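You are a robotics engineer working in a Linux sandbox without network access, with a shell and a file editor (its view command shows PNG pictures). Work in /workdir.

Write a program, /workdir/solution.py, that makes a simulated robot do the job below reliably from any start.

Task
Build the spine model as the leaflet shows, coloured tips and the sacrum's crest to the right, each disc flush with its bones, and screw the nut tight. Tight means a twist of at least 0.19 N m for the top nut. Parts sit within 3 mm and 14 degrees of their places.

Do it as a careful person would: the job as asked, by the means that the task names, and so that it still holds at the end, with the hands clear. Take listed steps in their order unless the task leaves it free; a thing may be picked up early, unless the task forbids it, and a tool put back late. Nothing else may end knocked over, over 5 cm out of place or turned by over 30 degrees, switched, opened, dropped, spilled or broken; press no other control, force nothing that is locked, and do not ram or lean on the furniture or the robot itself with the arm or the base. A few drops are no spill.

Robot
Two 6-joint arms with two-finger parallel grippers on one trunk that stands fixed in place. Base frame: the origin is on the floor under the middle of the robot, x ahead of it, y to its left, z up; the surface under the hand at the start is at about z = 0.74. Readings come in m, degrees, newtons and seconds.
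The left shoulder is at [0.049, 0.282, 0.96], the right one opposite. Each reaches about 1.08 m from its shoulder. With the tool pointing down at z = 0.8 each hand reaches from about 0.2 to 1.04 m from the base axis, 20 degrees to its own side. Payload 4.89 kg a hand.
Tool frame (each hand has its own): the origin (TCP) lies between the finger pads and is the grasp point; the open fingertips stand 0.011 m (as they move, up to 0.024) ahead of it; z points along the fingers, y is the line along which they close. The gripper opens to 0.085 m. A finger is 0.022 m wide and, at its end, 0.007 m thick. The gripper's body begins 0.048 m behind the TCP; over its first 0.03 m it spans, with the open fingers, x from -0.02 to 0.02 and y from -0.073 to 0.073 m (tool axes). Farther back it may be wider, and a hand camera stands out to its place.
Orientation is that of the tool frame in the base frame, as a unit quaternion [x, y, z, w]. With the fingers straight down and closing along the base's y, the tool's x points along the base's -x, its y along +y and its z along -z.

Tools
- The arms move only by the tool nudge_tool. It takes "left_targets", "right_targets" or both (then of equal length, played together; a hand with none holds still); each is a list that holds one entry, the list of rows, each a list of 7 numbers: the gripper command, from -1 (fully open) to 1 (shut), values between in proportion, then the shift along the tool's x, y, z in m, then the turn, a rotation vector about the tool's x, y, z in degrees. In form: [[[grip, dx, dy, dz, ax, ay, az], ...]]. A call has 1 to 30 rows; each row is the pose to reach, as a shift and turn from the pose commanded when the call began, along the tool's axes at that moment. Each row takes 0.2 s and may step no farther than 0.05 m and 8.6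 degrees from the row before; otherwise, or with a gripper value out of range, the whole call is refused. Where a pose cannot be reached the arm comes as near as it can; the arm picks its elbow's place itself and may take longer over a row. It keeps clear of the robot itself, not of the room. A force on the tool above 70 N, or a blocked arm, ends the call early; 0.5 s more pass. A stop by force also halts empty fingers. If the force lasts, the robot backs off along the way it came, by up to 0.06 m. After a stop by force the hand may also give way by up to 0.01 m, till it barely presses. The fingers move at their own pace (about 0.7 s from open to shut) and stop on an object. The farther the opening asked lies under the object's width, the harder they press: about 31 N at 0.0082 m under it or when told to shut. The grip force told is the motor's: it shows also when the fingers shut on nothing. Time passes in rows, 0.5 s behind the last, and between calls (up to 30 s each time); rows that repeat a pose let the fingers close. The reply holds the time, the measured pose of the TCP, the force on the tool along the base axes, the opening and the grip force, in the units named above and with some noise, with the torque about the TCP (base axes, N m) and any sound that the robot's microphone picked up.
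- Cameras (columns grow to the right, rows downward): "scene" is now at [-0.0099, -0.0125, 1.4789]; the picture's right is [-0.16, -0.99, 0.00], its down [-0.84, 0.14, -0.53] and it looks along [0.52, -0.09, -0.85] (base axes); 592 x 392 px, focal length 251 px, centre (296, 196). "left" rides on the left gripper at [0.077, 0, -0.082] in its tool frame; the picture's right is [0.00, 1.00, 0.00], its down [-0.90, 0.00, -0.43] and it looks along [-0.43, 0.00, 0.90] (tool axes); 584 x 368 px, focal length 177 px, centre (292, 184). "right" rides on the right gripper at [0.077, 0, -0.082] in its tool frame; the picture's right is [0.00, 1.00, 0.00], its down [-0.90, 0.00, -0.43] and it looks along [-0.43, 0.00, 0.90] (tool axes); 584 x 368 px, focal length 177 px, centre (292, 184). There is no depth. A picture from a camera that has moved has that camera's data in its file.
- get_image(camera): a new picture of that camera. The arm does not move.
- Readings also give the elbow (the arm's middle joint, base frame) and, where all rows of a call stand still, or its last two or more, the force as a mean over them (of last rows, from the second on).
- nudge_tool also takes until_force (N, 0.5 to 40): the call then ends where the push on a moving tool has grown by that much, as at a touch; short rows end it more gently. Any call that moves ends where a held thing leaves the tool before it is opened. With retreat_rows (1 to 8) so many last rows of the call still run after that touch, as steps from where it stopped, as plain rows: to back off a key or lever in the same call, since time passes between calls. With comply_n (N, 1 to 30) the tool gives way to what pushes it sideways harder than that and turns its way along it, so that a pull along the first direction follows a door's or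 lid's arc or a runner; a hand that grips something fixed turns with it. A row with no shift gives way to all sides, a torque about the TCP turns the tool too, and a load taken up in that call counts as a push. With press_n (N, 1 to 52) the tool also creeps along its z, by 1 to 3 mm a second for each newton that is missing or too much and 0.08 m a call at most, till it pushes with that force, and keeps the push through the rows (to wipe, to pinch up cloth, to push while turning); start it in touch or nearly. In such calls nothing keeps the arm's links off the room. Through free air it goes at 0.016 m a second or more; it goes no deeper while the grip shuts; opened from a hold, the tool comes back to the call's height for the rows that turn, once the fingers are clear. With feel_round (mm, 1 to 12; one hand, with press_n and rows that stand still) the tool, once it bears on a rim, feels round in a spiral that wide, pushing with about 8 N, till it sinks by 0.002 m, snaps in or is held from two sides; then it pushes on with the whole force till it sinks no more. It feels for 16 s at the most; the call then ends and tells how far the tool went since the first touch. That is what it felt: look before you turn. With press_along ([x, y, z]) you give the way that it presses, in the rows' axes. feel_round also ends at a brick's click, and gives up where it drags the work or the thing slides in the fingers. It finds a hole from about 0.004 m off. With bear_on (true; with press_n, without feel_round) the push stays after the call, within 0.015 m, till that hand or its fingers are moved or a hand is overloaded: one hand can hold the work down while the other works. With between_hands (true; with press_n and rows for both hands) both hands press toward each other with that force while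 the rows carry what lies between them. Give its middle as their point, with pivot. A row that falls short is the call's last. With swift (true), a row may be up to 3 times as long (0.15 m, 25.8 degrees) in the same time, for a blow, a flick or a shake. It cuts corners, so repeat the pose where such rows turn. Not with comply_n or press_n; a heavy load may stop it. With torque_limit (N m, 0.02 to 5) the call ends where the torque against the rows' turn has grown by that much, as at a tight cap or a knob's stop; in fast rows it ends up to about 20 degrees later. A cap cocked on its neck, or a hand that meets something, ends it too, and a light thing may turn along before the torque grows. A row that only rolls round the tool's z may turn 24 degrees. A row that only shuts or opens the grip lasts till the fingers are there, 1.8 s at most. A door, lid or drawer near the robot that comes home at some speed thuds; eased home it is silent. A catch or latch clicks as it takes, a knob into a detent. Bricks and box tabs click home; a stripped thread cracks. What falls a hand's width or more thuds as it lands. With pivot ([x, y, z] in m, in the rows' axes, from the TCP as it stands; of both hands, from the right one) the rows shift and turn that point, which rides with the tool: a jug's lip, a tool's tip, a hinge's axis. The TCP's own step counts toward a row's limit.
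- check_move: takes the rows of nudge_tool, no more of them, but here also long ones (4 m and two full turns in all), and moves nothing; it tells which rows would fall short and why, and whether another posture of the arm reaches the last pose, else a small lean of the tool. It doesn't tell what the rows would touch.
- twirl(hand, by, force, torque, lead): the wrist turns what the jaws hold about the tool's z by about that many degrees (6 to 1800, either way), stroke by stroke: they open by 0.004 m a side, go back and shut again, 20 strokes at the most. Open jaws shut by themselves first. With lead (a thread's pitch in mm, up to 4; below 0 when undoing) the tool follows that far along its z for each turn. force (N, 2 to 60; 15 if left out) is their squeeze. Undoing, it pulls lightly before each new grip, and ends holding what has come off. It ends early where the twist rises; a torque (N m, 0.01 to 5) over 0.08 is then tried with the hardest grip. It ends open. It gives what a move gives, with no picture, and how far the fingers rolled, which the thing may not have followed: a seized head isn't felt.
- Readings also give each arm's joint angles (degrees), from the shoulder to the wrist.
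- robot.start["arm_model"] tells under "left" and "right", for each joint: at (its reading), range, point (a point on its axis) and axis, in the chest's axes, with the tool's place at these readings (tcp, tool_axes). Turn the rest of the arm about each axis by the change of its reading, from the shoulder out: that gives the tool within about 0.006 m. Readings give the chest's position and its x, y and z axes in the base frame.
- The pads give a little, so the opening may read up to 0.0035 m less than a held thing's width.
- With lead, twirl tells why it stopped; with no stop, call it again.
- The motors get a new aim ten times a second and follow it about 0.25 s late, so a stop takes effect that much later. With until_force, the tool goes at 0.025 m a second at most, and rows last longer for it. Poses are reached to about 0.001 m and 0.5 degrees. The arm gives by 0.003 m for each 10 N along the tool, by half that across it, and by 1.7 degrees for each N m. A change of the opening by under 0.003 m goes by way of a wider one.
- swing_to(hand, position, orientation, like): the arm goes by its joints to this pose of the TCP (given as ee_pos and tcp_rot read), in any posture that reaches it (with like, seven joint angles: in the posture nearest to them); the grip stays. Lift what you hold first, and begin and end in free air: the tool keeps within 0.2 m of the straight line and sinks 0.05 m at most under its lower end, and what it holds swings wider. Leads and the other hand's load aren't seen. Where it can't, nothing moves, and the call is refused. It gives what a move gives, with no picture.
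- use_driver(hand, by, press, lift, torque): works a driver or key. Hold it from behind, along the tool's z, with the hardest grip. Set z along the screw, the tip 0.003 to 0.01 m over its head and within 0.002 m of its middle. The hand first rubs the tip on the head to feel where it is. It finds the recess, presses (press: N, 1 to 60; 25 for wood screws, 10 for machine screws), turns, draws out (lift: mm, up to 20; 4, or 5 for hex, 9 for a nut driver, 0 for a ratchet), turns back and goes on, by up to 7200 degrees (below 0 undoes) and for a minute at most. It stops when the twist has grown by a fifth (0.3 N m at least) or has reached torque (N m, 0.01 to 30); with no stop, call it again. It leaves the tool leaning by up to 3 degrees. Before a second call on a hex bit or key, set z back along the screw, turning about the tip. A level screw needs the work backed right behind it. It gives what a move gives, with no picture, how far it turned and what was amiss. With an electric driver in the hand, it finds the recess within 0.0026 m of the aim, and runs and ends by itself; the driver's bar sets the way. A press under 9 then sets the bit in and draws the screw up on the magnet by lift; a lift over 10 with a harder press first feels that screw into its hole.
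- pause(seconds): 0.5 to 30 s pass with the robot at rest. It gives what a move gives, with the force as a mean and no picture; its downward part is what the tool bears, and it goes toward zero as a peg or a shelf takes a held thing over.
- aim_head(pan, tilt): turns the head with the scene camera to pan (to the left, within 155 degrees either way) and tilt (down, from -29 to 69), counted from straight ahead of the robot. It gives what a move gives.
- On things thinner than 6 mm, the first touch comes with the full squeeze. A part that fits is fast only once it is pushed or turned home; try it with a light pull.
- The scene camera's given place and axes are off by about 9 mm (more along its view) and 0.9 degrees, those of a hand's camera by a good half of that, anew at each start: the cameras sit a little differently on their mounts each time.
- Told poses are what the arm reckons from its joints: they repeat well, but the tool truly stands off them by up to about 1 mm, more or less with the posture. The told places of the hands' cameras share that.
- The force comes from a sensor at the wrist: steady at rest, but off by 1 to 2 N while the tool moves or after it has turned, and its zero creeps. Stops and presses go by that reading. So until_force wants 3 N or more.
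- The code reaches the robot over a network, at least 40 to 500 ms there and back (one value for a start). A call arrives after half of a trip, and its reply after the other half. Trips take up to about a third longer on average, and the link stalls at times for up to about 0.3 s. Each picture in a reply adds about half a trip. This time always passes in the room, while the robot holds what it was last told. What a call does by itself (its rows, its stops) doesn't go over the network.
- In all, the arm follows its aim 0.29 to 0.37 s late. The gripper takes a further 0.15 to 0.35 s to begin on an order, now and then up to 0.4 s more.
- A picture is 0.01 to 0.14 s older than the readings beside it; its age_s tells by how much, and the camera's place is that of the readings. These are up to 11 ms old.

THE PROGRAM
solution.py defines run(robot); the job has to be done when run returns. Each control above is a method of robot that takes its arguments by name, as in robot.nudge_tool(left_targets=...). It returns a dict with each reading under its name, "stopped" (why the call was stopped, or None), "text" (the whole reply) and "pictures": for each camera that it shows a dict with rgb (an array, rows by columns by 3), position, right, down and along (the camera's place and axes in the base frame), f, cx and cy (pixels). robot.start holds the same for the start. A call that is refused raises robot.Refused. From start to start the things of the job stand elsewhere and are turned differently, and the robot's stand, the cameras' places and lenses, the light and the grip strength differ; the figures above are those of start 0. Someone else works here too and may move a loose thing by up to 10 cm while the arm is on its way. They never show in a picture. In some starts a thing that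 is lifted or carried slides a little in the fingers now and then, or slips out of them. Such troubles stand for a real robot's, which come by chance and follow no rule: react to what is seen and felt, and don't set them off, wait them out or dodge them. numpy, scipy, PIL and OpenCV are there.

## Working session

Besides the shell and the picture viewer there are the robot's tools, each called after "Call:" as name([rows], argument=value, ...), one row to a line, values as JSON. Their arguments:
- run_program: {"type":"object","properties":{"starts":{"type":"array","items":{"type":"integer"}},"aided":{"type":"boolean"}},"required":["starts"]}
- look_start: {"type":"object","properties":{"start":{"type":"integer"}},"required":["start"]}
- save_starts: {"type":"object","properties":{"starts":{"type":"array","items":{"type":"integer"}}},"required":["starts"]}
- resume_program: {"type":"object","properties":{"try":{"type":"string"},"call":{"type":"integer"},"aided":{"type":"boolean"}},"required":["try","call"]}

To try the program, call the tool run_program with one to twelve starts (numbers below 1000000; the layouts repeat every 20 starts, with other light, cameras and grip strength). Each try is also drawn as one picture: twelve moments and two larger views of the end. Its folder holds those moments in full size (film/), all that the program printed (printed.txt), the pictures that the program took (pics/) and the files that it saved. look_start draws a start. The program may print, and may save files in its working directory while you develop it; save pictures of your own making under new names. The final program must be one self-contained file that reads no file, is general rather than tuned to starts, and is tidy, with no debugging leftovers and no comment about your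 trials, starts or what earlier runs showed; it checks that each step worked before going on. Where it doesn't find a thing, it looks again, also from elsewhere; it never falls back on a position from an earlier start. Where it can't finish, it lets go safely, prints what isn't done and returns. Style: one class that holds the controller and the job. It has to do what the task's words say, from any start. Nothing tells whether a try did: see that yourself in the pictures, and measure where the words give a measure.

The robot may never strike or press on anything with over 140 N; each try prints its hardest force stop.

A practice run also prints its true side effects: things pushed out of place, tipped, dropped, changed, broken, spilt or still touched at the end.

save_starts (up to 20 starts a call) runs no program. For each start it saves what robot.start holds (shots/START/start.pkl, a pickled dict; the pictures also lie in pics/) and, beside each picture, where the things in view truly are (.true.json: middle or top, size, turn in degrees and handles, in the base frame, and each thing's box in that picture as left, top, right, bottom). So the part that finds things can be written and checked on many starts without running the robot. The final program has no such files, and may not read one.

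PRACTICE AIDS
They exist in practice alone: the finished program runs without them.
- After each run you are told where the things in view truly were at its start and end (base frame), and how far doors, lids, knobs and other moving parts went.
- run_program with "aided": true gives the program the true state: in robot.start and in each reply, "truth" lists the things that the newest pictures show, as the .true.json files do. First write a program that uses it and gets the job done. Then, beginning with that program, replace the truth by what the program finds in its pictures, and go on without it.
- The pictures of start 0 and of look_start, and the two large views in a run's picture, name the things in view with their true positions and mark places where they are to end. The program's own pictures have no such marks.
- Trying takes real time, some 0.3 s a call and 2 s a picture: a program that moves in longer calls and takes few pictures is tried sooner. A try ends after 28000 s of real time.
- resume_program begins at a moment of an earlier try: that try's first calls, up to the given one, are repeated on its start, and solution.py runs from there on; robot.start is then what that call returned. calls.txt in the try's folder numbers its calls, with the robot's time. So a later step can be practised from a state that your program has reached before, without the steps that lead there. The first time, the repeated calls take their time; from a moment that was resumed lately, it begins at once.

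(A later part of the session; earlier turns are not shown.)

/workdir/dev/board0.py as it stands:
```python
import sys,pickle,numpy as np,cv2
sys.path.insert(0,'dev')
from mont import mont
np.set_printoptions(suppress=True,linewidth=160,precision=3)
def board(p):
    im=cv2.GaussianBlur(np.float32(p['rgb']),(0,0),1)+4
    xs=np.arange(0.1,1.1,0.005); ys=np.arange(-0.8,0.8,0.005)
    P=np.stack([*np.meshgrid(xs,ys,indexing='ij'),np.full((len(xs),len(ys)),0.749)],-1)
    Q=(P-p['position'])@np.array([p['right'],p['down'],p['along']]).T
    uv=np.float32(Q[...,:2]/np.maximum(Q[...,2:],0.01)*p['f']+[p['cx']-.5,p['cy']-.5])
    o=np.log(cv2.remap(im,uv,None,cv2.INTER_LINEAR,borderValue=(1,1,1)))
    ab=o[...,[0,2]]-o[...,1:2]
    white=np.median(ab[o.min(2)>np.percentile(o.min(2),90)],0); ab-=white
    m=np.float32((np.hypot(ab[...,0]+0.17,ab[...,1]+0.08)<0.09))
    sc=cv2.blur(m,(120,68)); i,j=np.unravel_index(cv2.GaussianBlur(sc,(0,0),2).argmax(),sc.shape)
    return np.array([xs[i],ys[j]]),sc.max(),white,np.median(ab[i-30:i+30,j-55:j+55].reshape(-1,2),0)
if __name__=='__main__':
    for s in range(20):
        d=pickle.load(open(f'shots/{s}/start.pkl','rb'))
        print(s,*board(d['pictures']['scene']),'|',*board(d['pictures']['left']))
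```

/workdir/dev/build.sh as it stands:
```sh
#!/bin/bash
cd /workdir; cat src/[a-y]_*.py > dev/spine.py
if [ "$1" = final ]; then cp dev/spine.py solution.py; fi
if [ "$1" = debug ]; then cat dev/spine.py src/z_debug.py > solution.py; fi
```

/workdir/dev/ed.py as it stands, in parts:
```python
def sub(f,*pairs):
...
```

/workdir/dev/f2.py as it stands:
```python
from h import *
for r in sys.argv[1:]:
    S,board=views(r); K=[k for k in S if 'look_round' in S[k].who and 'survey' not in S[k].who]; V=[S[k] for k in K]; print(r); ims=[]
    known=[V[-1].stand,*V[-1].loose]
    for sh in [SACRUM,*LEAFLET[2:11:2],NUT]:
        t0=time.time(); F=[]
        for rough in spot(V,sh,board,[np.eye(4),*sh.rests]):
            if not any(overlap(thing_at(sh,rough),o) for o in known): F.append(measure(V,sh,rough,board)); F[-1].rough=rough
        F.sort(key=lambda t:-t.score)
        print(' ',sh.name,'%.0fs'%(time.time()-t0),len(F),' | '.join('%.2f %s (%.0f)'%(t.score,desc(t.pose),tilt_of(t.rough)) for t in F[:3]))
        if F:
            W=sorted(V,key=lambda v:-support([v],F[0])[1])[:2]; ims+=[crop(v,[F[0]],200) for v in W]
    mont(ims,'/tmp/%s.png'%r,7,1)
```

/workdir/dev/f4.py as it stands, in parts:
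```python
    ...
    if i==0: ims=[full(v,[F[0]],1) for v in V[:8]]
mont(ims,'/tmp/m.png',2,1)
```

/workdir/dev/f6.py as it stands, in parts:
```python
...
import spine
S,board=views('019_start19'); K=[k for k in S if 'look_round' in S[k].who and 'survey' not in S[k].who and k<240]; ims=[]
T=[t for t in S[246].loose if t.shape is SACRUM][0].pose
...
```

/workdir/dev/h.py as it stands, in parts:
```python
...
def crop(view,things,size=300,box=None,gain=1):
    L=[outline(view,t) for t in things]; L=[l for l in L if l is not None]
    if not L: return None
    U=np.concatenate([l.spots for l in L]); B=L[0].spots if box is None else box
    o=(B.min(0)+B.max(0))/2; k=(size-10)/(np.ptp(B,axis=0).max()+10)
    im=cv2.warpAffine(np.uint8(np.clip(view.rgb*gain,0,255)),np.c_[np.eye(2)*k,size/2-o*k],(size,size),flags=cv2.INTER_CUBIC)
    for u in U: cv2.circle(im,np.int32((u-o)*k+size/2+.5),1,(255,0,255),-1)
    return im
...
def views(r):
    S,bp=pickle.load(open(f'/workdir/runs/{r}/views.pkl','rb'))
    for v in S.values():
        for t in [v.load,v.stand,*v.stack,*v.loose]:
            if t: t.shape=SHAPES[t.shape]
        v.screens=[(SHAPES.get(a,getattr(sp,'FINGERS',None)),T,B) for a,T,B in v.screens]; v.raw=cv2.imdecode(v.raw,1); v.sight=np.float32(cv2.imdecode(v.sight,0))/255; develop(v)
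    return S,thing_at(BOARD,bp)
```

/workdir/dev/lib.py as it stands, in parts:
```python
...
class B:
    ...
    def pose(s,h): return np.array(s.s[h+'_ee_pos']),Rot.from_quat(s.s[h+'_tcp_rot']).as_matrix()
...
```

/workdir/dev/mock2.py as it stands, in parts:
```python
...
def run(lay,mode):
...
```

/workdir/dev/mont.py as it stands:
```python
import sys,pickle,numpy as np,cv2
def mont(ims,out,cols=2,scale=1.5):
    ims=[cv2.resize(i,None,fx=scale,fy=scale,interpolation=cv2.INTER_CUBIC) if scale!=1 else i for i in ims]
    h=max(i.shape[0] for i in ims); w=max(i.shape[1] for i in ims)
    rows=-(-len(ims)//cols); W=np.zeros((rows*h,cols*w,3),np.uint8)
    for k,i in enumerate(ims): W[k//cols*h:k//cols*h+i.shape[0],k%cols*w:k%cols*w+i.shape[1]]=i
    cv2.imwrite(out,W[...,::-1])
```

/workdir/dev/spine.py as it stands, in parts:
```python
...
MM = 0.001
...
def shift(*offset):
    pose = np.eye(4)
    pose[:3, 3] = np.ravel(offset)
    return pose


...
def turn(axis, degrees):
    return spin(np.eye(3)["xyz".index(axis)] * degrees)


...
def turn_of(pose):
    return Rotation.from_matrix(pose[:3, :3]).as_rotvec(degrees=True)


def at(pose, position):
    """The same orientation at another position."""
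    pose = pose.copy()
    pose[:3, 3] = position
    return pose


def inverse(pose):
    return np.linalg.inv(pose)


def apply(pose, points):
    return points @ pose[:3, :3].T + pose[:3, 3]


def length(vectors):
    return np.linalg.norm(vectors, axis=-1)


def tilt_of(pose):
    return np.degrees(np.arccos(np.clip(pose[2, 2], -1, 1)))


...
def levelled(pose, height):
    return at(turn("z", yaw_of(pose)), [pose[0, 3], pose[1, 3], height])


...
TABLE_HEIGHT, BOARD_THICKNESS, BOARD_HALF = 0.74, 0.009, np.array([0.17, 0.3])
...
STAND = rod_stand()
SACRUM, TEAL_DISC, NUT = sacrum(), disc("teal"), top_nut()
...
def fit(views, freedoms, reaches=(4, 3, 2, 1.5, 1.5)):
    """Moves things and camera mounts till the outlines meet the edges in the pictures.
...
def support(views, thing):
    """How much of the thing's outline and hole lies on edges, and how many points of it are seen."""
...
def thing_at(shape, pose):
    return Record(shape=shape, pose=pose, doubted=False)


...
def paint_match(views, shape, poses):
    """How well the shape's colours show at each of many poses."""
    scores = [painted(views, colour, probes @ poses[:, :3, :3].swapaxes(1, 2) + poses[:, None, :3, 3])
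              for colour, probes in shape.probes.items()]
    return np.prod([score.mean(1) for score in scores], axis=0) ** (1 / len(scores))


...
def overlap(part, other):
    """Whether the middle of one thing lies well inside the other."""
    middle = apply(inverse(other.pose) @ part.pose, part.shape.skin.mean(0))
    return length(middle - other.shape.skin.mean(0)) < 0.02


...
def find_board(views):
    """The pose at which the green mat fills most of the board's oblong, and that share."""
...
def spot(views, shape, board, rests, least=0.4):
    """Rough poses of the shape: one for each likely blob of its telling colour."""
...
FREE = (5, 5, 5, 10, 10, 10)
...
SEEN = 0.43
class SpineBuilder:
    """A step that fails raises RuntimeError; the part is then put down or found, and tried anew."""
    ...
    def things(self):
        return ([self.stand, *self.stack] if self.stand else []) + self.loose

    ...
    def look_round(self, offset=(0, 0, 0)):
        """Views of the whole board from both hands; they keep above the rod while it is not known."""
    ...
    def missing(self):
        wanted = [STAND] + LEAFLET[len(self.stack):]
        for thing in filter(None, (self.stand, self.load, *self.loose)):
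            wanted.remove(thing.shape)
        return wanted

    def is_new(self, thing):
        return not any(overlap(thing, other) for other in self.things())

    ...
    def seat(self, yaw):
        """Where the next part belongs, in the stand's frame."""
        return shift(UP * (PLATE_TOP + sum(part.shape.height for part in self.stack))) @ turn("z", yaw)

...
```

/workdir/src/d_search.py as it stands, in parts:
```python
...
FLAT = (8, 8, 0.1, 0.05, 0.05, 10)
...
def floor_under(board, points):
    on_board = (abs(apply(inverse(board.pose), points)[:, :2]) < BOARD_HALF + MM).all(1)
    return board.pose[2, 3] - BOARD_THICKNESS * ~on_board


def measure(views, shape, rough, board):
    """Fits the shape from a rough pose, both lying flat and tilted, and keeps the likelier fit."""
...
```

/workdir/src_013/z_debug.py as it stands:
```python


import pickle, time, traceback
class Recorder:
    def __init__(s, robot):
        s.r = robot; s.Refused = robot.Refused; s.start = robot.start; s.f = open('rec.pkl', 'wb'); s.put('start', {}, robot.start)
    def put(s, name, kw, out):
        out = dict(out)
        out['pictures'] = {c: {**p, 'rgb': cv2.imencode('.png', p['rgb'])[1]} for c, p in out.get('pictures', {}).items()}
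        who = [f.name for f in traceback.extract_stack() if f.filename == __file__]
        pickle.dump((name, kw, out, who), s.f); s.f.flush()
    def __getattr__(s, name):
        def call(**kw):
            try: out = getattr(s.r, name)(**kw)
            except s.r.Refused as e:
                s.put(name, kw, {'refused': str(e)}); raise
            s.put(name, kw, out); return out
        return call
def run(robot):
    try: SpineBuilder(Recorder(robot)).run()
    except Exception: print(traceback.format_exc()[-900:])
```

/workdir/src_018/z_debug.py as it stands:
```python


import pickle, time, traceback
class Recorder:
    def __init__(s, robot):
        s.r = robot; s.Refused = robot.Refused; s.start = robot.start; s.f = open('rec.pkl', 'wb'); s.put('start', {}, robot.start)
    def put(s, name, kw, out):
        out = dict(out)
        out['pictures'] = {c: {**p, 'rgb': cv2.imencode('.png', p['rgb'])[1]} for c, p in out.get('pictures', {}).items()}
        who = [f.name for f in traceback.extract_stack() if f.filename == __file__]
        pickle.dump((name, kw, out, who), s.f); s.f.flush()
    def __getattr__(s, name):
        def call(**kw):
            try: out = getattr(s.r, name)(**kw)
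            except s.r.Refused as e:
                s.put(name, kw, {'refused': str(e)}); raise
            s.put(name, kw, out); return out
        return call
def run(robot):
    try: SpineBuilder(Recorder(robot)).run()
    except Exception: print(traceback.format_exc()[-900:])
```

```bash
cd /workdir/dev && cat h.py && cat > f7.py <<'EOF'
from h import *
S,board=views('019_start19'); K=[k for k in S if 'look_round' in S[k].who and 'survey' not in S[k].who and k<240]; ims=[]
T=[t for t in S[246].loose if t.shape is SACRUM][0]
V=[S[k] for k in K[:12]]
paint_match(V,SACRUM,T.pose[None])
for v in V:
    ims.append(crop(v,[T],200))
for v in V:
    v.raw=np.uint8(np.repeat(v.maps['bone'][...,None],3,2)*255); v.rgb=np.float32(v.raw)
    ims.append(crop(v,[T],200))
mont(ims,'/tmp/m.png',6,1)
EOF
OMP_NUM_THREADS=1 python f7.py
```

```text
import sys,pickle,numpy as np,cv2,time
sys.path.insert(0,'/workdir/dev')
from mont import mont
import spine as sp
from spine import *
np.set_printoptions(suppress=True,linewidth=170,precision=2)
STARTS=[1,3,4,5,8,9,10,11,13,14,17,18]
def toolpose(st,h):
    T=shift(st[h+'_ee_pos']); T[:3,:3]=Rotation.from_quat(st[h+'_tcp_rot']).as_matrix(); return T
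def crop(view,things,size=300,box=None,gain=1):
    L=[outline(view,t) for t in things]; L=[l for l in L if l is not None]
    if not L: return None
    U=np.concatenate([l.spots for l in L]); B=L[0].spots if box is None else box
    o=(B.min(0)+B.max(0))/2; k=(size-10)/(np.ptp(B,axis=0).max()+10)
    im=cv2.warpAffine(np.uint8(np.clip(view.rgb*gain,0,255)),np.c_[np.eye(2)*k,size/2-o*k],(size,size),flags=cv2.INTER_CUBIC)
    for u in U: cv2.circle(im,np.int32((u-o)*k+size/2+.5),1,(255,0,255),-1)
    return im
def full(view,things,k=2):
    im=cv2.resize(np.uint8(np.clip(view.rgb,0,255)),None,fx=k,fy=k,interpolation=cv2.INTER_CUBIC)
    for t in things:
        l=outline(view,t)
        if l is not None:
            for u in l.spots: cv2.circle(im,np.int32((u+.5)*k),0 if k<2 else 1,(255,0,255),-1)
    return im
def desc(T): return '%s y%.1f t%.1f'%(np.round(T[:3,3]*1000,1),yaw_of(T),tilt_of(T))
from board0 import board as board0
def hboxes(w):
    t,y=fingertip(w)/MM,w/2/MM
    side=np.array([[[-11,y,t-40],[11,y+8,t]],[[-14,y,t-60],[14,y+20,t-36]],[[-14,y,-100],[14,y+32,t-46]],[[-20,y-2,-100],[20,y+20,t-56]]])
    other=side[:,::-1]*[1,-1,1]; b=np.r_[side,other,[[[-20,-38,-102],[20,38,-48]]]]
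    return np.stack([b.min(1),b.max(1)],1)*MM
def mkview(s,mounts,board):
    p=s['pic']; h=s['cam']; T=shift(p['position']); R=np.array([p['right'],p['down'],p['along']]).T; T[:3,:3]=Rotation.from_matrix(R).as_matrix()
    tool=toolpose(s['state'],h)
    v=Record(rgb=np.float32(p['rgb']),told=T,mount=mounts[h],focal=p['f'],centre=np.array([p['cx'],p['cy']])-.5,tool=tool,hand=h,w=s['state'][h+'_grip_width'])
    v.screens=[(None,tool,(getattr(sp,'hand_boxes',None) or hboxes)(v.w))]
    P=apply(board.pose,grid(np.arange(-.15,.15,.01),np.arange(-.28,.28,.01),[0.]).reshape(-1,3))
    px,seen=project(v,P); ok=framed(v,px)&(seen[:,2]>.02)&unhidden(v,P)
    c=sample(cv2.blur(v.rgb,(3,3)),px[ok][None])[0]+1 if ok.sum()>20 else MAT_TINT[None]*100
    g=np.median(c/c[:,1:2],0); v.gain=MAT_TINT/g; v.level=np.median(c[:,1]); v.rgb=v.rgb*np.float32(v.gain*100/v.level)
    v.maps={}; G=points_of(np.arange(2,368,4),np.arange(2,584,4))[:,::-1]
    v.sight=cv2.resize(np.float32(unhidden(v,apply(eye(v),np.c_[(G-v.centre)/v.focal,np.ones(len(G))]))).reshape(92,146),(584,368))
    return v
def load(s):
    S=pickle.load(open(f'runs/008_start{s}/shots.pkl','rb')); T={(t['name'],tuple(t['centre'])):t for x in S for t in x['truth']}
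    return S,list(T.values())
SHAPES={x.name:x for x in LEAFLET+[STAND]}
def views(r):
    S,bp=pickle.load(open(f'/workdir/runs/{r}/views.pkl','rb'))
    for v in S.values():
        for t in [v.load,v.stand,*v.stack,*v.loose]:
            if t: t.shape=SHAPES[t.shape]
        v.screens=[(SHAPES.get(a,getattr(sp,'FINGERS',None)),T,B) for a,T,B in v.screens]; v.raw=cv2.imdecode(v.raw,1); v.sight=np.float32(cv2.imdecode(v.sight,0))/255; develop(v)
    return S,thing_at(BOARD,bp)Traceback (most recent call last):
  File "/workdir/dev/f7.py", line 11, in <module>
    mont(ims,'/tmp/m.png',6,1)
    ~~~~^^^^^^^^^^^^^^^^^^^^^^
  File "/workdir/dev/mont.py", line 4, in mont
    h=max(i.shape[0] for i in ims); w=max(i.shape[1] for i in ims)
  File "/workdir/dev/mont.py", line 4, in <genexpr>
    h=max(i.shape[0] for i in ims); w=max(i.shape[1] for i in ims)
          ^^^^^^^
AttributeError: 'NoneType' object has no attribute 'shape'
```

View /tmp/m.png

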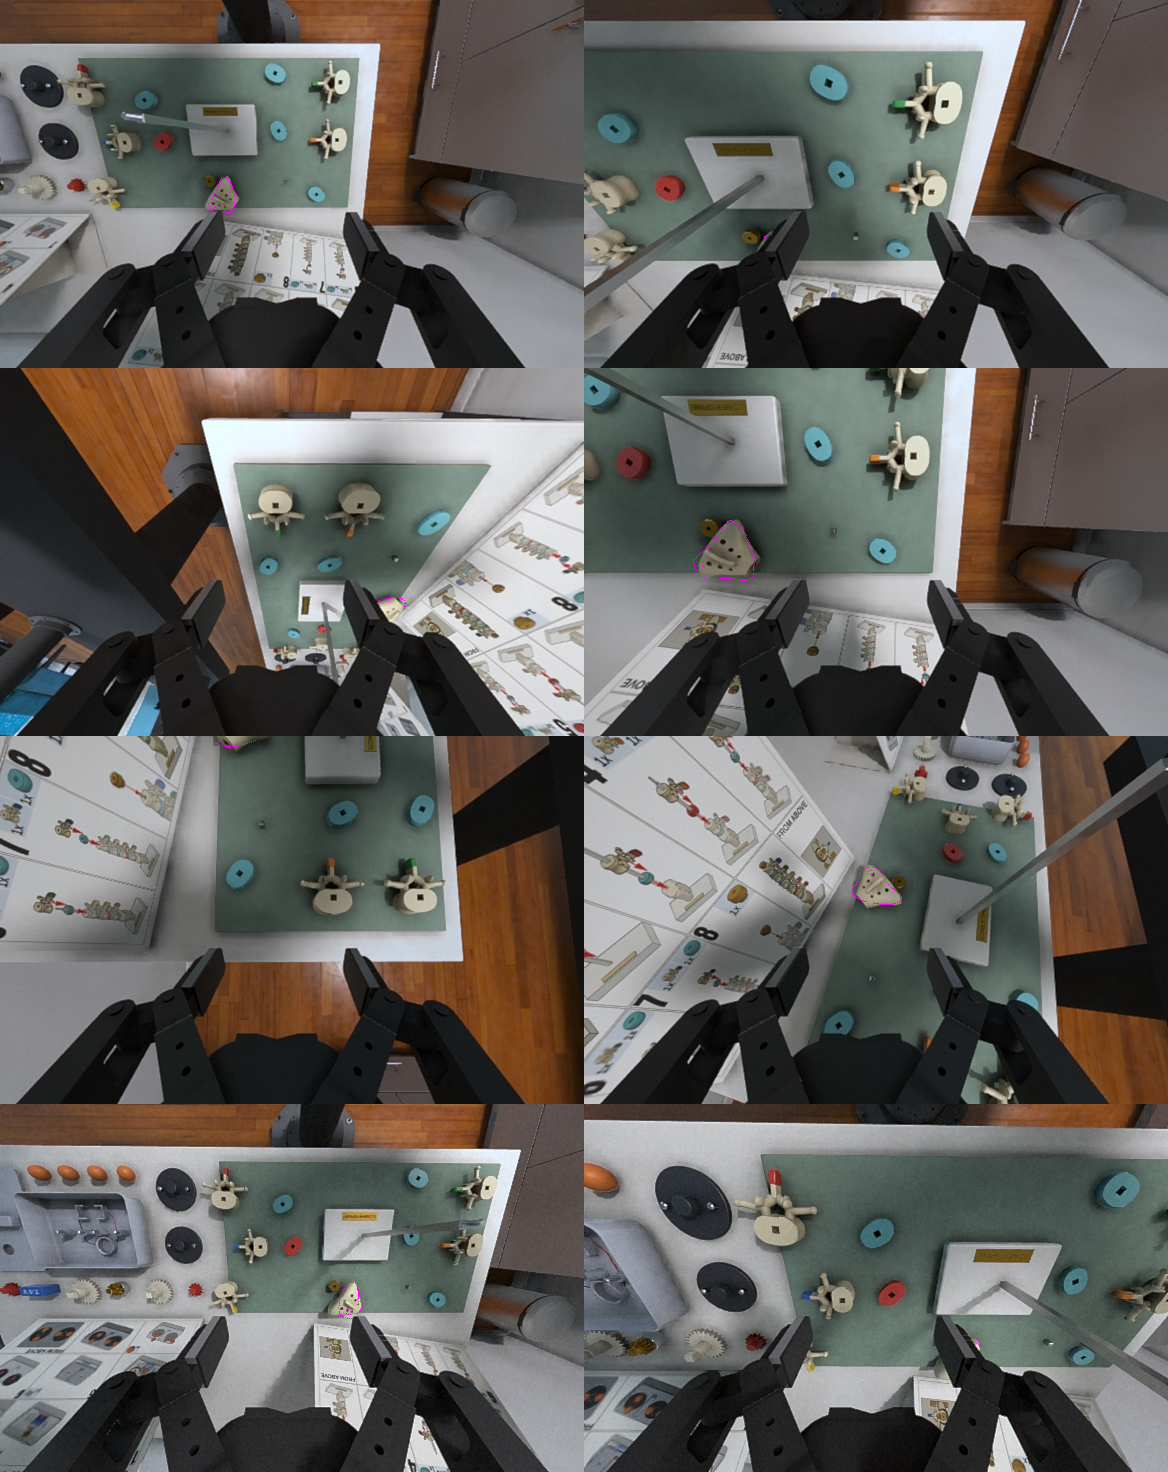

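```bash
cd /workdir/dev && cat > f8.py <<'EOF'
from h import *
S,board=views('019_start19'); K=[k for k in S if 'look_round' in S[k].who and 'survey' not in S[k].who and k<240]; ims=[]
T=[t for t in S[246].loose if t.shape is SACRUM][0].pose
for i in range(0,len(K),12):
    V=[S[k] for k in K[i:i+12]]; sh=SACRUM; F=[]
    r=sh.rests[0]; mid=sh.probes['bone'].mean(0)
    for rough in spot(V,sh,board,[r]):
        c=apply(rough,mid); m=c-apply(T,mid)
        if length(m)<0.03:
            print((m/MM).round()); t0=time.time()
            c[2]=board.pose[2,3]+apply(r,mid)[2]-apply(r,sh.vertices)[:,2].min()
            out=[]
            for yaw in range(0,360,30):
                p=at(turn('z',yaw)@r,c)@shift(-mid); t=thing_at(sh,p)
                fit(V,[(t,FREE)],(10,8,8,6,5,5,3,2,1.5))
                out.append('%d:%.2f/%.2f/%.0f'%(yaw,paint_match(V,sh,p[None])[0],support(V,t)[0],length(turn_of(inverse(T)@t.pose))))
            print(' '.join(out),time.time()-t0)
EOF
OMP_NUM_THREADS=1 python f8.py
```

```text
[ 6. 10. -1.]
0:0.69/0.23/58 30:0.72/0.55/9 60:0.77/0.64/1 90:0.73/0.42/20 120:0.70/0.22/67 150:0.76/0.23/102 180:0.82/0.38/127 210:0.74/0.34/140 240:0.72/0.28/176 270:0.74/0.27/137 300:0.76/0.26/129 330:0.71/0.22/88 3.2940516471862793
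[ 6. 11. -3.]
0:0.72/0.24/63 30:0.74/0.60/8 60:0.79/0.68/1 90:0.75/0.58/13 120:0.73/0.25/82 150:0.79/0.27/108 180:0.85/0.36/124 210:0.77/0.41/141 240:0.74/0.32/177 270:0.78/0.34/139 300:0.78/0.40/128 330:0.77/0.32/88 2.871687412261963
[ 2.  7. -2.]
0:0.74/0.29/68 30:0.81/0.69/1 60:0.89/0.68/2 90:0.79/0.65/8 120:0.76/0.32/83 150:0.83/0.30/102 180:0.86/0.41/129 210:0.84/0.39/135 240:0.77/0.26/178 270:0.80/0.31/133 300:0.82/0.39/125 330:0.76/0.25/107 3.0525150299072266
```

```bash
cd /workdir/dev && cat > e9.py <<'EOF'
from ed import sub
sub('d', ('def measure(', '    return max(fits, key=lambda thing: thing.score)\n'), '''def measure(views, shape, rough, board):
    """Fits the shape from a rough pose, both lying flat and tilted, and keeps the likeliest fit."""
    middle = shape.probes[shape.cue].mean(0)
    fits = []

    def swung(pose, yaw):
        pivot = shift(apply(pose, middle))
        return pivot @ turn("z", yaw) @ inverse(pivot) @ pose

    def attempt(pose, spread, wide=shape is STAND):
        thing = thing_at(shape, pose)
        fit(views, [(thing, spread)], (10, 8, 8, 6, 5, 5, 3, 2, 1.5) if wide else (5, 4, 3, 3, 2, 1.5))
        points = apply(thing.pose, shape.vertices)
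        floor = floor_under(board, points)
        sunk = max(floor.min() - points[:, 2].min() - MM, 0)
        doubt = 0 if spread is FLAT else 0.03 if np.ptp(floor) else 0.08
        thing.score = support(views, thing)[0] - doubt - 30 * sunk
        fits.append(thing)
        fits.sort(key=lambda entry: -entry.score)

    flat = levelled(rough, floor_under(board, rough[None, :3, 3])[0])
    if tilt_of(rough) < 40:
        attempt(flat, FLAT)
        if shape in (SACRUM, STAND):
            attempt(swung(flat, 180), FLAT)
    if shape is STAND:
        return fits[0]
    for pose in [rough] + [thing.pose for thing in fits]:
        attempt(pose, FREE)
    for yaw in (0, 180, 60, -60, 120, -120):
        if tilt_of(rough) > 40 and 0.1 < fits[0].score < 0.55:
            attempt(swung(rough, yaw), FREE, wide=True)
    reached = 0.18
    while reached + 0.02 < fits[0].score < 0.55:
        reached = fits[0].score
        attempt(fits[0].pose, FREE, wide=True)
    return fits[0]
''')
EOF
cat ed.py; python e9.py; tail -8 ../src/d_search.py
```

```text
def sub(f,*pairs):
    f='/workdir/src/'+[x for x in __import__('os').listdir('/workdir/src') if x.startswith(f+'_')][0]
    s=open(f).read()
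    for a,b in zip(pairs[::2],pairs[1::2]):
        if isinstance(a,tuple):
            assert s.count(a[0])==1,(a,s.count(a[0])); i=s.index(a[0]); j=s.index(a[1],i+1); s=s[:i]+b+s[j:]
        else:
            assert s.count(a)==1,(f,a,s.count(a)); s=s.replace(a,b)
    open(f,'w').write(s)
    reached = 0.18
    while reached + 0.02 < fits[0].score < 0.55:
        reached = fits[0].score
        attempt(fits[0].pose, FREE, wide=True)
    return fits[0]
    return max(fits, key=lambda thing: thing.score)
```

```bash
cd /workdir/dev && python - <<'EOF'
from ed import sub
sub('d','''    return fits[0]
    return max(fits, key=lambda thing: thing.score)
''','''    return fits[0]
''', 'scale * [4, 4, 2, 4, 4, 8]', 'scale * [4, 4, 2, 3, 3, 8]')
EOF
./build.sh; export OMP_NUM_THREADS=1; (time python f4.py) > /tmp/a.txt 2>&1 & (time python f2.py 018_start6 018_start7 018_start16) > /tmp/b.txt 2>&1; wait; cut -c1-200 /tmp/a.txt; cat /tmp/b.txt
```

```text
[81, 85, 89, 93, 97, 101, 107, 111, 115, 119, 123, 127, 131, 135, 139, 143, 147, 151, 157, 161, 165, 169, 173, 177, 181, 185, 189, 193, 197, 201, 207, 211, 215, 219, 223, 227] {232: '[689.3  41.1 761.
{((0.672, 0.016, 0.771), 90.0, 84)}
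10 0.56 [689.6  40.9 761.7] y58.3 t85.8 (78) | 0.32 [676.7  11.9 809. ] y-155.5 t162.7 (164) | 0.31 [688.9  40.5 763.5] y-104.7 t65.4 (65) [('0.82', 57), ('0.31', 8), ('0.70', 19), ('0.79', 111), ('0.
{((0.672, 0.016, 0.771), 90.0, 84)}
9 0.61 [689.4  41.4 762.6] y58.5 t86.1 (82) | 0.39 [677.7   9.5 806.7] y-159.1 t161.0 (166) | 0.31 [689.9  39.4 762.3] y-112.7 t68.4 (68) [('0.66', 58), ('0.67', 39), ('0.50', 18), ('0.58', 105), ('0.
{((0.672, 0.016, 0.771), 90.0, 84)}
15 0.56 [689.3  40.8 760.8] y62.2 t79.0 (70) | 0.39 [675.7  12.5 809.1] y173.5 t165.4 (169) | 0.37 [633.   29.8 762.7] y-73.4 t64.7 (59) [('0.88', 50), ('0.74', 61), ('0.82', 54), ('0.79', 68), ('0.75

real	1m0.118s
user	0m58.885s
sys	0m0.797s
018_start6
  sacrum 23s 36 0.58 [855.  169.2 752.2] y127.3 t70.6 (75) | 0.40 [853.2 170.1 754.4] y-56.5 t67.0 (64) | 0.27 [ 905.3 -124.9  740.5] y130.2 t0.0 (10)
  red vertebra 8s 9 0.70 [ 521.1 -177.2  777.2] y-112.8 t173.4 (174) | 0.60 [ 521.4 -176.4  749.6] y68.8 t0.0 (9) | 0.28 [ 720.8 -158.7  749.5] y151.8 t0.0 (10)
  orange vertebra 4s 2 0.80 [605.1 140.8 749.5] y-39.2 t0.0 (3) | 0.40 [605.3 140.5 775.7] y74.9 t177.0 (175)
  yellow vertebra 6s 6 0.80 [ 717.5 -150.   749.5] y-100.9 t0.0 (4) | 0.51 [ 717.8 -147.7  778.3] y84.4 t169.0 (172) | 0.28 [ 717.4 -152.8  749.5] y74.2 t0.0 (9)
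  green vertebra 5s 3 0.82 [538.4 127.5 749.4] y167.5 t0.0 (6) | 0.47 [538.5 127.4 775.5] y156.8 t179.5 (173) | 0.47 [538.5 127.4 775.4] y143.7 t179.6 (176)
  blue vertebra 1s 2 0.79 [ 640.6 -152.3  749.6] y-130.9 t0.0 (9) | 0.03 [ 640.2 -151.2  771.2] y-115.9 t171.5 (169)
  top nut 8s 10 0.76 [ 737.2 -112.3  749.5] y100.5 t0.0 (4) | 0.60 [ 737.1 -112.3  768.5] y58.3 t179.2 (179) | 0.52 [ 739.7 -576.1  762.3] y89.6 t62.9 (90)
018_start7
  sacrum 26s 37 0.64 [697.7 147.  760.7] y92.9 t83.8 (75) | 0.38 [697.5 147.4 764.8] y-88.2 t82.2 (76) | 0.38 [697.5 147.4 764.8] y-88.2 t82.2 (73)
  red vertebra 6s 8 0.76 [ 404.9 -288.7  749.9] y38.7 t0.0 (2) | 0.34 [ 404.7 -288.3  775.4] y-26.9 t177.4 (175) | 0.22 [ 484.4 -145.1  750. ] y11.5 t0.0 (8)
  orange vertebra 6s 5 0.64 [533.4  54.9 766.6] y116.6 t10.2 (11) | 0.49 [533.   59.3 792.4] y-80.9 t169.0 (168) | 0.18 [381.1 215.3 750. ] y-154.4 t0.0 (4)
  yellow vertebra 4s 7 0.70 [ 645.3 -142.4  778.3] y72.4 t173.1 (174) | 0.59 [ 645.  -143.5  750.1] y-108.7 t0.0 (6) | 0.58 [ 644.9 -143.8  750.1] y-109.4 t0.0 (6)
  green vertebra 3s 2 0.71 [404.3 215.4 750. ] y86.5 t0.0 (0) | 0.43 [404.3 215.  778.6] y-130.6 t175.1 (169)
  blue vertebra 2s 2 0.67 [ 479.9 -144.7  786.3] y-118.3 t169.0 (172) | 0.53 [ 474.8 -147.1  760.9] y-20.8 t12.9 (5)
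  top nut 7s 9 0.74 [622.6 -98.1 750. ] y140.8 t0.0 (2) | 0.59 [622.7 -98.4 769.3] y-168.6 t178.0 (176) | 0.51 [ 643.4 -577.6  767. ] y72.2 t100.6 (87)
018_start16
  sacrum 28s 40 0.66 [804.7  -5.  800.7] y-32.8 t179.7 (167) | 0.43 [ 908.4 -504.8  802.1] y-103.3 t168.0 (169) | 0.30 [ 882.6 -507.5  753. ] y96.5 t54.5 (74)
  red vertebra 9s 8 0.25 [ 575.1 -123.5  749.6] y-32.0 t0.0 (1) | 0.24 [ 578.2 -123.8  749.6] y-30.5 t0.0 (8) | 0.20 [ 572.7 -125.   782.6] y-2.6 t165.9 (173)
  orange vertebra 5s 2 0.64 [600.1  98.1 756.2] y66.5 t16.7 (7) | 0.43 [607.8  96.7 783.2] y49.0 t162.0 (173)
  yellow vertebra 4s 3 0.67 [ 588.  -133.   780.4] y-111.4 t168.6 (175) | 0.50 [ 586.2 -128.7  754.2] y179.7 t9.4 (7) | 0.50 [ 585.8 -128.5  754.7] y179.5 t11.7 (7)
  green vertebra 4s 2 0.71 [491.  205.3 749.6] y73.5 t0.0 (8) | 0.44 [491.2 204.7 777. ] y-47.3 t174.0 (174)
  blue vertebra 4s 2 0.69 [ 557.9 -215.4  751.7] y-161.7 t5.4 (4) | 0.54 [ 560.6 -215.1  777.8] y-17.7 t173.2 (177)
  top nut 8s 10 0.77 [730.9 -87.7 749.6] y-56.0 t0.0 (3) | 0.59 [731.4 -87.8 768.4] y-47.7 t176.8 (179) | 0.54 [ 694.3 -595.1  766.7] y-59.9 t92.4 (78)

real	2m57.563s
user	2m52.750s
sys	0m0.968s
```

```bash
cd /workdir/dev && python - <<'EOF'
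from ed import sub
sub('e','''    def is_new(self, thing):
        return not any(overlap(thing, other) for other in self.things())
''','''    def is_new(self, thing):
        return not any(overlap(thing, other) for other in self.things())

    def is_foreign(self, thing):
        """Whether it has lain beside the board from the beginning, and so is none of this kit."""
        beside = abs(apply(inverse(self.board.pose), thing.pose[:3, 3])[:2]) - BOARD_HALF
        return beside.max() > 0.04 and support(self.board.views, thing)[0] > 0.7 * thing.score
''', '''                if thing.score > SEEN and shape in self.missing() and self.is_new(thing):
''', '''                likely = thing.score > SEEN and self.is_new(thing) and not self.is_foreign(thing)
                if likely and shape in self.missing():
''', '''        views = self.look_round()
        self.board.pose = find_board(views)[1]
''', '''        views = self.board.views = self.look_round()
        self.board.pose = find_board(views)[1]
''')
EOF
./build.sh; cat mock.py mock2.py
```

```text
from h import *
import colorsys,traceback
LAY=pickle.load(open('/workdir/dev/lay.pkl','rb')); SH={x.name:x for x in LEAFLET+[STAND]}
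COL={k:tuple(255*c for c in colorsys.hsv_to_rgb(h/360,s,v)) for k,(h,s,v) in dict(mat=(150,.145,.4),teal=(188,.42,.55),bone=(44,.19,.65),brass=(44,.75,.55),red=(3,.65,.6),orange=(27,.7,.6),yellow=(51,.7,.7),green=(131,.5,.6),blue=(220,.65,.55),white=(0,0,.7),any=(0,0,.25),hole=(0,0,.05)).items()}
class Mock:
    class Refused(Exception): pass
    def __init__(s,lay,seed=0,jig=0):
        s.rng=np.random.default_rng(seed); out,s.leaf=LAY[lay]; s.th=[thing_at(SH[n],T.copy()) for n,T in out]
        s.stand=[t for t in s.th if t.shape is STAND][0]; s.board=shift(s.stand.pose[:3,3]+[.02,-.012,0])
        need=list(LEAFLET)
        for t in s.th:
            if t.shape in need: need.remove(t.shape)
        for sh in need: t=thing_at(sh,np.eye(4)); s.scatter(t); s.th.append(t)
        if jig:
            for t in s.th:
                if t is not s.stand: s.scatter(t)
        s.T={h:at(DOWN,[.55,.3*k,1.05]) for h,k in SIDES.items()}; s.w=dict.fromkeys(SIDES,.085); s.t=0; s.held=None; s.top=PLATE_TOP; s.log=[]; s.npic=s.ncall=0
        s.dots=np.c_[np.zeros(900),s.rng.uniform(-.2,.2,900),s.rng.uniform(0,.29,900)]; s.start=s.state(); s.hook=None
    def scatter(s,t,rest=np.eye(4)):
        P=cKDTree(np.concatenate([apply(o.pose,o.shape.skin) for o in s.th if o is not t])[:,:2])
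        while 1:
            t.pose=s.board@shift(s.rng.uniform(-.16,.16),s.rng.uniform(-.29,.29),-apply(rest,t.shape.vertices)[:,2].min())@turn('z',s.rng.uniform(0,360))@rest
            if P.query(apply(t.pose,t.shape.skin)[:,:2])[0].min()>.008: return
    def state(s,stop=None):
        s.ncall+=1; s.t+=.3; d=dict(stopped=stop,text='',t=s.t,heard=None)
        for h in SIDES: d.update({h+'_ee_pos':s.T[h][:3,3],h+'_tcp_rot':Rotation.from_matrix(s.T[h][:3,:3]).as_quat(),h+'_grip_width':s.w[h],h+'_joint angles':np.insert(joints_for(h,s.T[h],5),2,0),h+'_ft_force':[0,0,0],h+'_moment':[0,0,0]})
        return d
    def pause(s,seconds): s.t+=seconds; return s.state()
    def check_move(s,**k): s.t+=.3; return dict(text='ok')
    def aim_head(s,**k): return s.state()
    def twirl(s,hand,**k):
        s.grip(hand,.034); s.t+=100; d=s.state('the twist at the wrist rose to the torque asked for'); d['fingers rolled']=0; return d
    def grip(s,h,w):
        if s.held and s.held[0]==h:
            if w>s.w[h]:
                t=s.held[1]; s.held=None; r=inverse(s.stand.pose)@t.pose; s.w[h]=w
                if length(r[:2,3])<.004:
                    s.log.append('%s%s:%.0f/%.0f'%(h[0].upper(),t.shape.name[:3],tilt_of(s.T[h]@DOWN),(r[2,3]-s.top)*1000)); t.pose=s.stand.pose@shift(0,0,s.top)@turn('z',90*round(yaw_of(r)/90)); s.top+=t.shape.height
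                else: s.log.append('(put)')
            return
        if w<s.w[h]:
            for t in s.th:
                q=apply(inverse(s.T[h])@t.pose,np.r_[t.shape.skin,t.shape.vertices]); q=q[(abs(q[:,0])<.011)&(q[:,2]<.021)&(q[:,2]>-.015)&(abs(q[:,1])<s.w[h]/2)]
                if len(q) and np.ptp(q[:,1])>w: s.w[h]=np.ptp(q[:,1]); s.held=[h,t,inverse(s.T[h])@t.pose]; return
        s.w[h]=w
    def nudge_tool(s,until_force=None,**k):
        (key,[rows]),=[(a,b) for a,b in k.items() if 'targets' in a]; h=key.split('_')[0]; T0=s.T[h]; prev=np.zeros(6); assert len(rows)<=30
        for r in np.array(rows):
            if length(r[1:4]-prev[:3])>.05 or length(turn_of(inverse(spin(prev[3:]))@spin(r[4:])))>(24 if abs(r[4:6]).max()<1e-6 else 8.6) or abs(r[0])>1: raise AssertionError(('row',r,prev))
            prev=r[1:]; s.T[h]=T0@at(spin(r[4:]),r[1:4]); s.t+=.2; assert joints_for(h,s.T[h],5) is not None
            if s.held and s.held[0]==h: s.held[1].pose=s.T[h]@s.held[2]
            s.grip(h,(1-r[0])*.0425)
            if until_force and s.held and s.held[0]==h:
                q=(inverse(s.stand.pose)@s.held[1].pose)[:3,3]
                if .002<length(q[:2])<.02 and .26<q[2]<.27: return s.state('touch')
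            if s.hook and s.hook(s,h): return s.state('left the tool')
        s.t+=.5; return s.state()
    def get_image(s,camera):
        s.npic+=1; s.t+=.5
        if camera=='scene': T=shift(0,0,1.48); T[:3,:3]=np.array([[0,-1,0],[-.83,0,-.558],[.558,0,-.83]]).T; f=251
        else: C=shift(LENS); C[:3,:3]=np.array([[0,1,0],[-.9029,0,-.43],[-.43,0,.9029]]).T; T=s.T[camera]@C; f=177
        K=2; im=np.full((368*K,584*K,3),170,np.uint8); Ti=inverse(T)
        def pr(P): Q=apply(Ti,P); Q=Q[Q[:,2]>.01]; return np.int32(((Q[:,:2]/Q[:,2:]*f+[292,184])*K-.5)*16)
        def poly(P,c):
            u=pr(P)
            if len(u)>2: cv2.fillConvexPoly(im,cv2.convexHull(u),c,shift=4)
        poly(apply(s.board,BOARD.vertices),COL['mat'])
        for u in pr(apply(s.leaf,s.dots)): cv2.circle(im,u,50,(60,60,60),-1,shift=4)
        D=[]
        for t in s.th:
            P=apply(t.pose,t.shape.vertices); d0=length(P.mean(0)-T[:3,3])
            for p in sum(t.shape.layers,[]): D.append((9 if p.colour=='white' else length(P[p.index]-T[:3,3]).max() if t is s.stand else d0+.001*length(P[p.index].mean(0)-T[:3,3]),P[p.index],COL[p.colour]))
            for p in t.shape.marks:
                a,b,c=P[p.index[:3]]
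                if np.cross(b-a,c-a)@(T[:3,3]-a)>0: D.append((8 if t is s.stand else d0,P[p.index],COL[p.colour]))
        for _,P,c in sorted(D,key=lambda d:-d[0]): poly(P,c)
        im=cv2.GaussianBlur(cv2.resize(im,(584,368),interpolation=cv2.INTER_AREA),(0,0),.5)
        return dict(pictures={camera:dict(rgb=im,position=T[:3,3],right=T[:3,0],down=T[:3,1],along=T[:3,2],f=f,cx=292,cy=184)})
if __name__=='__main__':
    for lay in map(int,sys.argv[1:]):
        m=Mock(lay%20,lay,lay>=20); t0=time.time(); print('---',lay)
        try: sp.run(m)
        except Exception: print([(f.name,f.lineno) for f in traceback.extract_tb(sys.exc_info()[2])][-6:],repr(sys.exc_info()[1]))
        print(*m.log,'| sim %.0f cpu %.0f pics %d calls %d'%(m.t,time.time()-t0,m.npic,m.ncall),flush=True)
from mock import *
import mock
class M2(Mock):
    def grip(s,h,w):
        t=s.held and s.held[1]; super().grip(h,w)
        if t and not s.held and s.log[-1]=='(put)':
            if t.shape is SACRUM and 60<tilt_of(t.pose)<120 and t.pose[2,0]>0:
                c=apply(t.pose,t.shape.skin.mean(0)); z=t.pose[:3,2]; R=turn('z',np.degrees(np.arctan2(-z[1],-z[0])))@lying(82,0); t.pose=at(R,c-apply(R,t.shape.skin.mean(0))); t.pose[2,3]+=s.board[2,3]-apply(t.pose,t.shape.vertices)[:,2].min()
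            s.log[-1]='(put%.0f)'%tilt_of(t.pose)
def run(lay,mode):
    m=M2(lay%20,lay,lay>=20); done=set()
    def hook(s,h):
        if mode=='drop' and s.held and s.T[h][2,3]>.93 and s.held[1].shape.name not in done:
            t=s.held[1]; done.add(t.shape.name)
            if t.shape in (SACRUM,NUT) or s.rng.random()<.3:
                rest=t.shape.rests[s.rng.integers(len(t.shape.rests))]; s.scatter(t,rest); s.held=None; s.w[h]=0; s.log.append('<drop %.0f>'%tilt_of(rest)); return True
        if mode=='stand' and s.held and s.T[h][2,3]>.93 and len(s.log)>=lay%5 and not done:
            done.add(1); on=[t for t in s.th if length((t.pose-s.stand.pose)[:2,3])<.004]
            for t in on: t.pose=shift([.07,-.06][lay%2],0,0)@t.pose
            s.log.append('<moved>')
    m.hook=hook; t0=time.time(); print('---',lay)
    try: sp.run(m)
    except Exception: print([(f.name,f.lineno) for f in traceback.extract_tb(sys.exc_info()[2])][-6:],repr(sys.exc_info()[1]))
    print(*m.log,'| sim %.0f cpu %.0f pics %d calls %d'%(m.t,time.time()-t0,m.npic,m.ncall),flush=True)
if __name__=='__main__':
    for lay in map(int,sys.argv[2:]): run(lay,sys.argv[1])
```

```bash
cd /workdir/dev && export OMP_NUM_THREADS=1; (timeout 560 python mock.py 0 5 21; timeout 300 python mock2.py stand 0 1 ) > /tmp/a.txt 2>&1 & timeout 570 python mock2.py drop 1 5 2 > /tmp/b.txt 2>&1; wait; cut -c1-420 /tmp/a.txt /tmp/b.txt
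```

```text
--- 0
The spine model is built and its nut is tight.
Rsac:48/1 Rtea:48/1 Rred:48/1 Rred:48/1 Rora:51/1 Rtea:48/5 Ryel:25/1 Ltea:48/5 Lgre:48/1 Ltea:48/1 Rblu:25/1 (put) Rtop:0/3 | sim 848 cpu 54 pics 89 calls 368
--- 5
The spine model is built and its nut is tight.
Lsac:48/1 Ltea:48/1 Rred:51/1 Rred:48/0 Rora:48/1 Rtea:48/5 Ryel:48/1 Ltea:48/5 Lgre:48/1 Ltea:25/1 Rblu:48/1 Rtop:0/4 | sim 855 cpu 47 pics 85 calls 365
--- 21
Trying again: the fingers shut to 0.003 m, which is not the teal disc's width.
The spine model is built and its nut is tight.
Lsac:48/1 Ltea:48/1 Rred:51/1 Rred:48/0 Lora:25/17 Rtea:48/5 Ryel:51/1 Rtea:48/5 Rgre:0/6 (put) Rtea:25/1 Lblu:48/1 Rtop:0/4 | sim 937 cpu 48 pics 99 calls 401
--- 0
Trying again: the stand is not where it was.
Not done, as no hand can get at the top nut. Still to fit: top nut.
<moved> (put0) Rsac:48/1 Rtea:48/1 Rred:48/1 Rred:48/0 Rora:51/0 Rtea:48/5 Ryel:25/1 Rtea:48/5 Rgre:48/1 Ltea:48/0 Rblu:25/1 | sim 755 cpu 53 pics 91 calls 364
--- 1
Trying again: the stand is not where it was.
Trying again: the teal disc is not seen on its seat.
Not done, as the teal disc is nowhere to be seen. Still to fit: teal disc, blue vertebra, top nut.
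Rsac:48/1 <moved> (put0) (put0) Ltea:48/1 Rred:48/1 Rred:48/0 (put0) Rora:51/1 Ltea:48/0 Ryel:25/1 Ltea:0/27 Lgre:48/1 | sim 1050 cpu 64 pics 136 calls 470
--- 1
Trying again: the sacrum has left the fingers.
Trying again: the teal disc has left the fingers.
Trying again: the red vertebra has left the fingers.
Trying again: the orange vertebra has left the fingers.
Trying again: the yellow vertebra has left the fingers.
Trying again: the teal disc is not seen on its seat.
Not done, as the teal disc is nowhere to be seen. Still to fit: teal disc, blue vertebra, top nut.
<drop 75> (put74) (put82) (put0) Lsac:48/1 <drop 90> Rtea:48/1 <drop 173> (put90) Rred:51/1 Rred:48/0 <drop 173> (put90) Rora:51/1 Rtea:48/5 <drop 173> (put89) Ryel:38/1 Ltea:0/27 Lgre:48/1 Ltea:48/11 | sim 1511 cpu 98 pics 219 calls 702
--- 5
Trying again: the sacrum has left the fingers.
Trying again: the teal disc has left the fingers.
Trying again: the top nut has left the fingers.
Trying again: the top nut lies differently from what was planned for.
Trying again: the top nut lies differently from what was planned for.
Trying again: the top nut lies differently from what was planned for.
Trying again: the top nut is not seen where it was.
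Trying again: the top nut lies differently from what was planned for.
Not done, as the top nut could not be fitted. Still to fit: top nut.
<drop 180> (put179) (put82) Rsac:48/1 <drop 90> Ltea:48/1 Rred:51/1 Rred:48/0 Rora:48/1 Rtea:48/5 Ryel:48/1 Rtea:48/1 Lgre:48/1 (put134) Ltea:48/11 Rblu:48/1 <drop 90> (put88) (put84) (put82) (put91) (put144) (put178) | sim 1378 cpu 120 pics 182 calls 659
--- 2
Trying again: the sacrum has left the fingers.
Trying again: the red vertebra has left the fingers.
Trying again: the yellow vertebra has left the fingers.
Trying again: the green vertebra has left the fingers.
Trying again: the blue vertebra has left the fingers.
Not done, as no hand can get at the blue vertebra. Still to fit: blue vertebra, top nut.
(put0) <drop 75> (put82) (put82) Rsac:48/1 Rtea:48/1 <drop 173> (put173) (put89) Rred:51/1 Rred:48/0 Lora:48/1 Ltea:48/5 <drop 173> (put89) Lyel:38/1 Ltea:48/5 <drop 173> (put89) Lgre:38/1 Ltea:0/5 <drop 90> | sim 1342 cpu 96 pics 188 calls 637
```

```bash
cd /workdir/dev && python - <<'EOF'
from ed import sub
sub('d','''        attempt(fits[0].pose, FREE, wide=True)
    return fits[0]
''','''        attempt(fits[0].pose, FREE, wide=True)
    best = fits[0]
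    if shape is NUT and 30 < tilt_of(best.pose) < 150:  # it is round: its x axis is taken to point up
        best.pose = best.pose @ turn("z", np.degrees(np.arctan2(best.pose[2, 1], best.pose[2, 0])))
    return best
''')
EOF
./build.sh; cat > m3.py <<'EOF'
import mock2
from mock2 import *
old=sp.SpineBuilder.is_seated
def f(s,V):
    part=thing_at(s.due,s.stand.pose@s.seat(0)); r=old(s,V)
    if not r and len(V)==3:
        print(support(V,part)); mont([crop(v,[part],250) for v in V],'/tmp/m.png',3,1); sys.exit()
    return r
sp.SpineBuilder.is_seated=f
mock2.run(1,'drop')
EOF
export OMP_NUM_THREADS=1; python m3.py > /tmp/a.txt 2>&1 & python mock2.py drop 5 > /tmp/b.txt 2>&1; wait; cut -c1-420 /tmp/a.txt /tmp/b.txt
```

```text
--- 1
Trying again: the sacrum has left the fingers.
Trying again: the teal disc has left the fingers.
Trying again: the red vertebra has left the fingers.
Trying again: the orange vertebra has left the fingers.
Trying again: the yellow vertebra has left the fingers.
(np.float64(0.31898520384042134), 178)
--- 5
Trying again: the sacrum has left the fingers.
Trying again: the teal disc has left the fingers.
Trying again: the top nut has left the fingers.
Trying again: the top nut lies differently from what was planned for.
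Trying again: the top nut is not seen where it was.
Trying again: the top nut lies differently from what was planned for.
Trying again: the top nut lies differently from what was planned for.
The spine model is built and its nut is tight.
<drop 180> (put179) (put82) Rsac:48/1 <drop 90> Ltea:48/1 Rred:51/1 Rred:48/0 Rora:48/1 Rtea:48/5 Ryel:48/1 Rtea:48/1 Lgre:48/1 (put134) Ltea:48/11 Rblu:48/1 <drop 90> (put150) (put177) Rtop:0/22 | sim 1395 cpu 90 pics 170 calls 618
```

View /tmp/m.png

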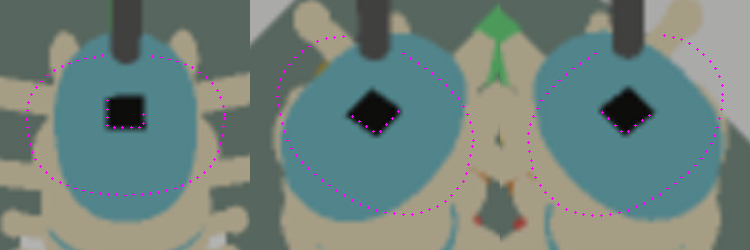

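```bash
cd /workdir && awk 'length>110{print FILENAME":"FNR": "$0}' src/[a-y]_*.py
```

```text
src/b_shapes.py:208:     return [grip([x, 0, z], width, 90 + 90 * side, lean * side, depth, off * side, 1 + tilt / 12, rest=(tilt, 0))
src/b_shapes.py:256:     grips += [grip([2, 0, 30], 60, 90 * side, lean * way, 2, cost=cost, slope=90, rest=(tilt, up * side * way))
src/d_search.py:38:         points = apply(board.pose, grid(*(np.arange(0.03 - half, half - 0.03, 0.01) for half in BOARD_HALF), [0]))
src/d_search.py:43:         channels = [read_at(view, channel, points[:, :, 0]) for channel in cv2.split(cv2.blur(np.float32(view.raw), (3, 3)))]
src/d_search.py:99:     plane = max((plane @ shift(0, y, 0) for y in np.arange(-0.15, 0.15, 0.01)), key=lambda pose: agreement(pose, 0.2))
src/e_builder.py:110:             legs = [np.linspace(start, stops[0], 40), *(sweep(hand, *ends, straight) for ends in zip(stops, stops[1:])),
src/e_builder.py:168:                 min(links[..., 2].min() - 0.05, apply(tool, BULGES)[:, 2].min()) - TABLE_HEIGHT - BOARD_THICKNESS]
src/e_builder.py:177:         told[:3, :3] = Rotation.from_matrix(np.c_[picture["right"], picture["down"], picture["along"]]).as_matrix()
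src/e_builder.py:178:         view = Record(raw=picture["rgb"], told=told, mount=self.mounts[camera], focal=picture["f"], screens=[],
src/e_builder.py:307:         """Looks again, from other places each time, if a thing has got lost or one that is needed is unknown."""
src/e_builder.py:384:         lifts = [way * step for step in (0, 0.015, 0.035, HOVER)] + [way * HOVER + UP * step for step in (0.06, 0.13)]
src/e_builder.py:394:             room = min(self.gap(hand, shift(lift) @ raised, width + spare, points) - min(length(lift) / 6, 0.012) for lift in lifts)
src/e_builder.py:396:             cost += 4 * (np.minimum(abs(beside[:, 1]) - BOARD_HALF[1] - 0.05, 0.055) > beside[:, 2].clip(0) ).any()
src/e_builder.py:432:         pick = min((self.best_pick(part, choices) for part in self.loose if part.shape is shape), key=lambda pick: pick.cost)
src/e_builder.py:456:                 cramped = max(0.025 - clear, 0) * 100 + 2 * (abs(floor_under(self.board, apply(pose, part.shape.skin)) - place[2]) > MM).any()
src/e_builder.py:457:                 option = clear > 0.004 and self.access(hand, pose @ inverse(part.in_hand), part.width, points, pose)
src/e_builder.py:498:             raise RuntimeError(f"the fingers shut to {self.width:.3f} m, which is not the {part.shape.name}'s width")
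src/e_builder.py:545:         poses = self.lookouts(self.hand, self.over_rod(ROD_TOP + 0.018, yaw), self.width, self.obstacles(self.hand))
src/e_builder.py:554:         self.place_stand(thing_at(STAND, levelled(stand.pose @ shift(UP * SQUARE_TOP), self.stand.pose[2, 3])))
src/e_builder.py:602:             if self.glide(self.over_rod(goal, yaw + twist), 0.005, force) and self.height_on_rod() > goal + 0.006:
src/e_builder.py:655:             torques += [NUT_TORQUE] if "torque asked" in stop else map(float, re.findall(r"([\d.]+) N m", stop))
```

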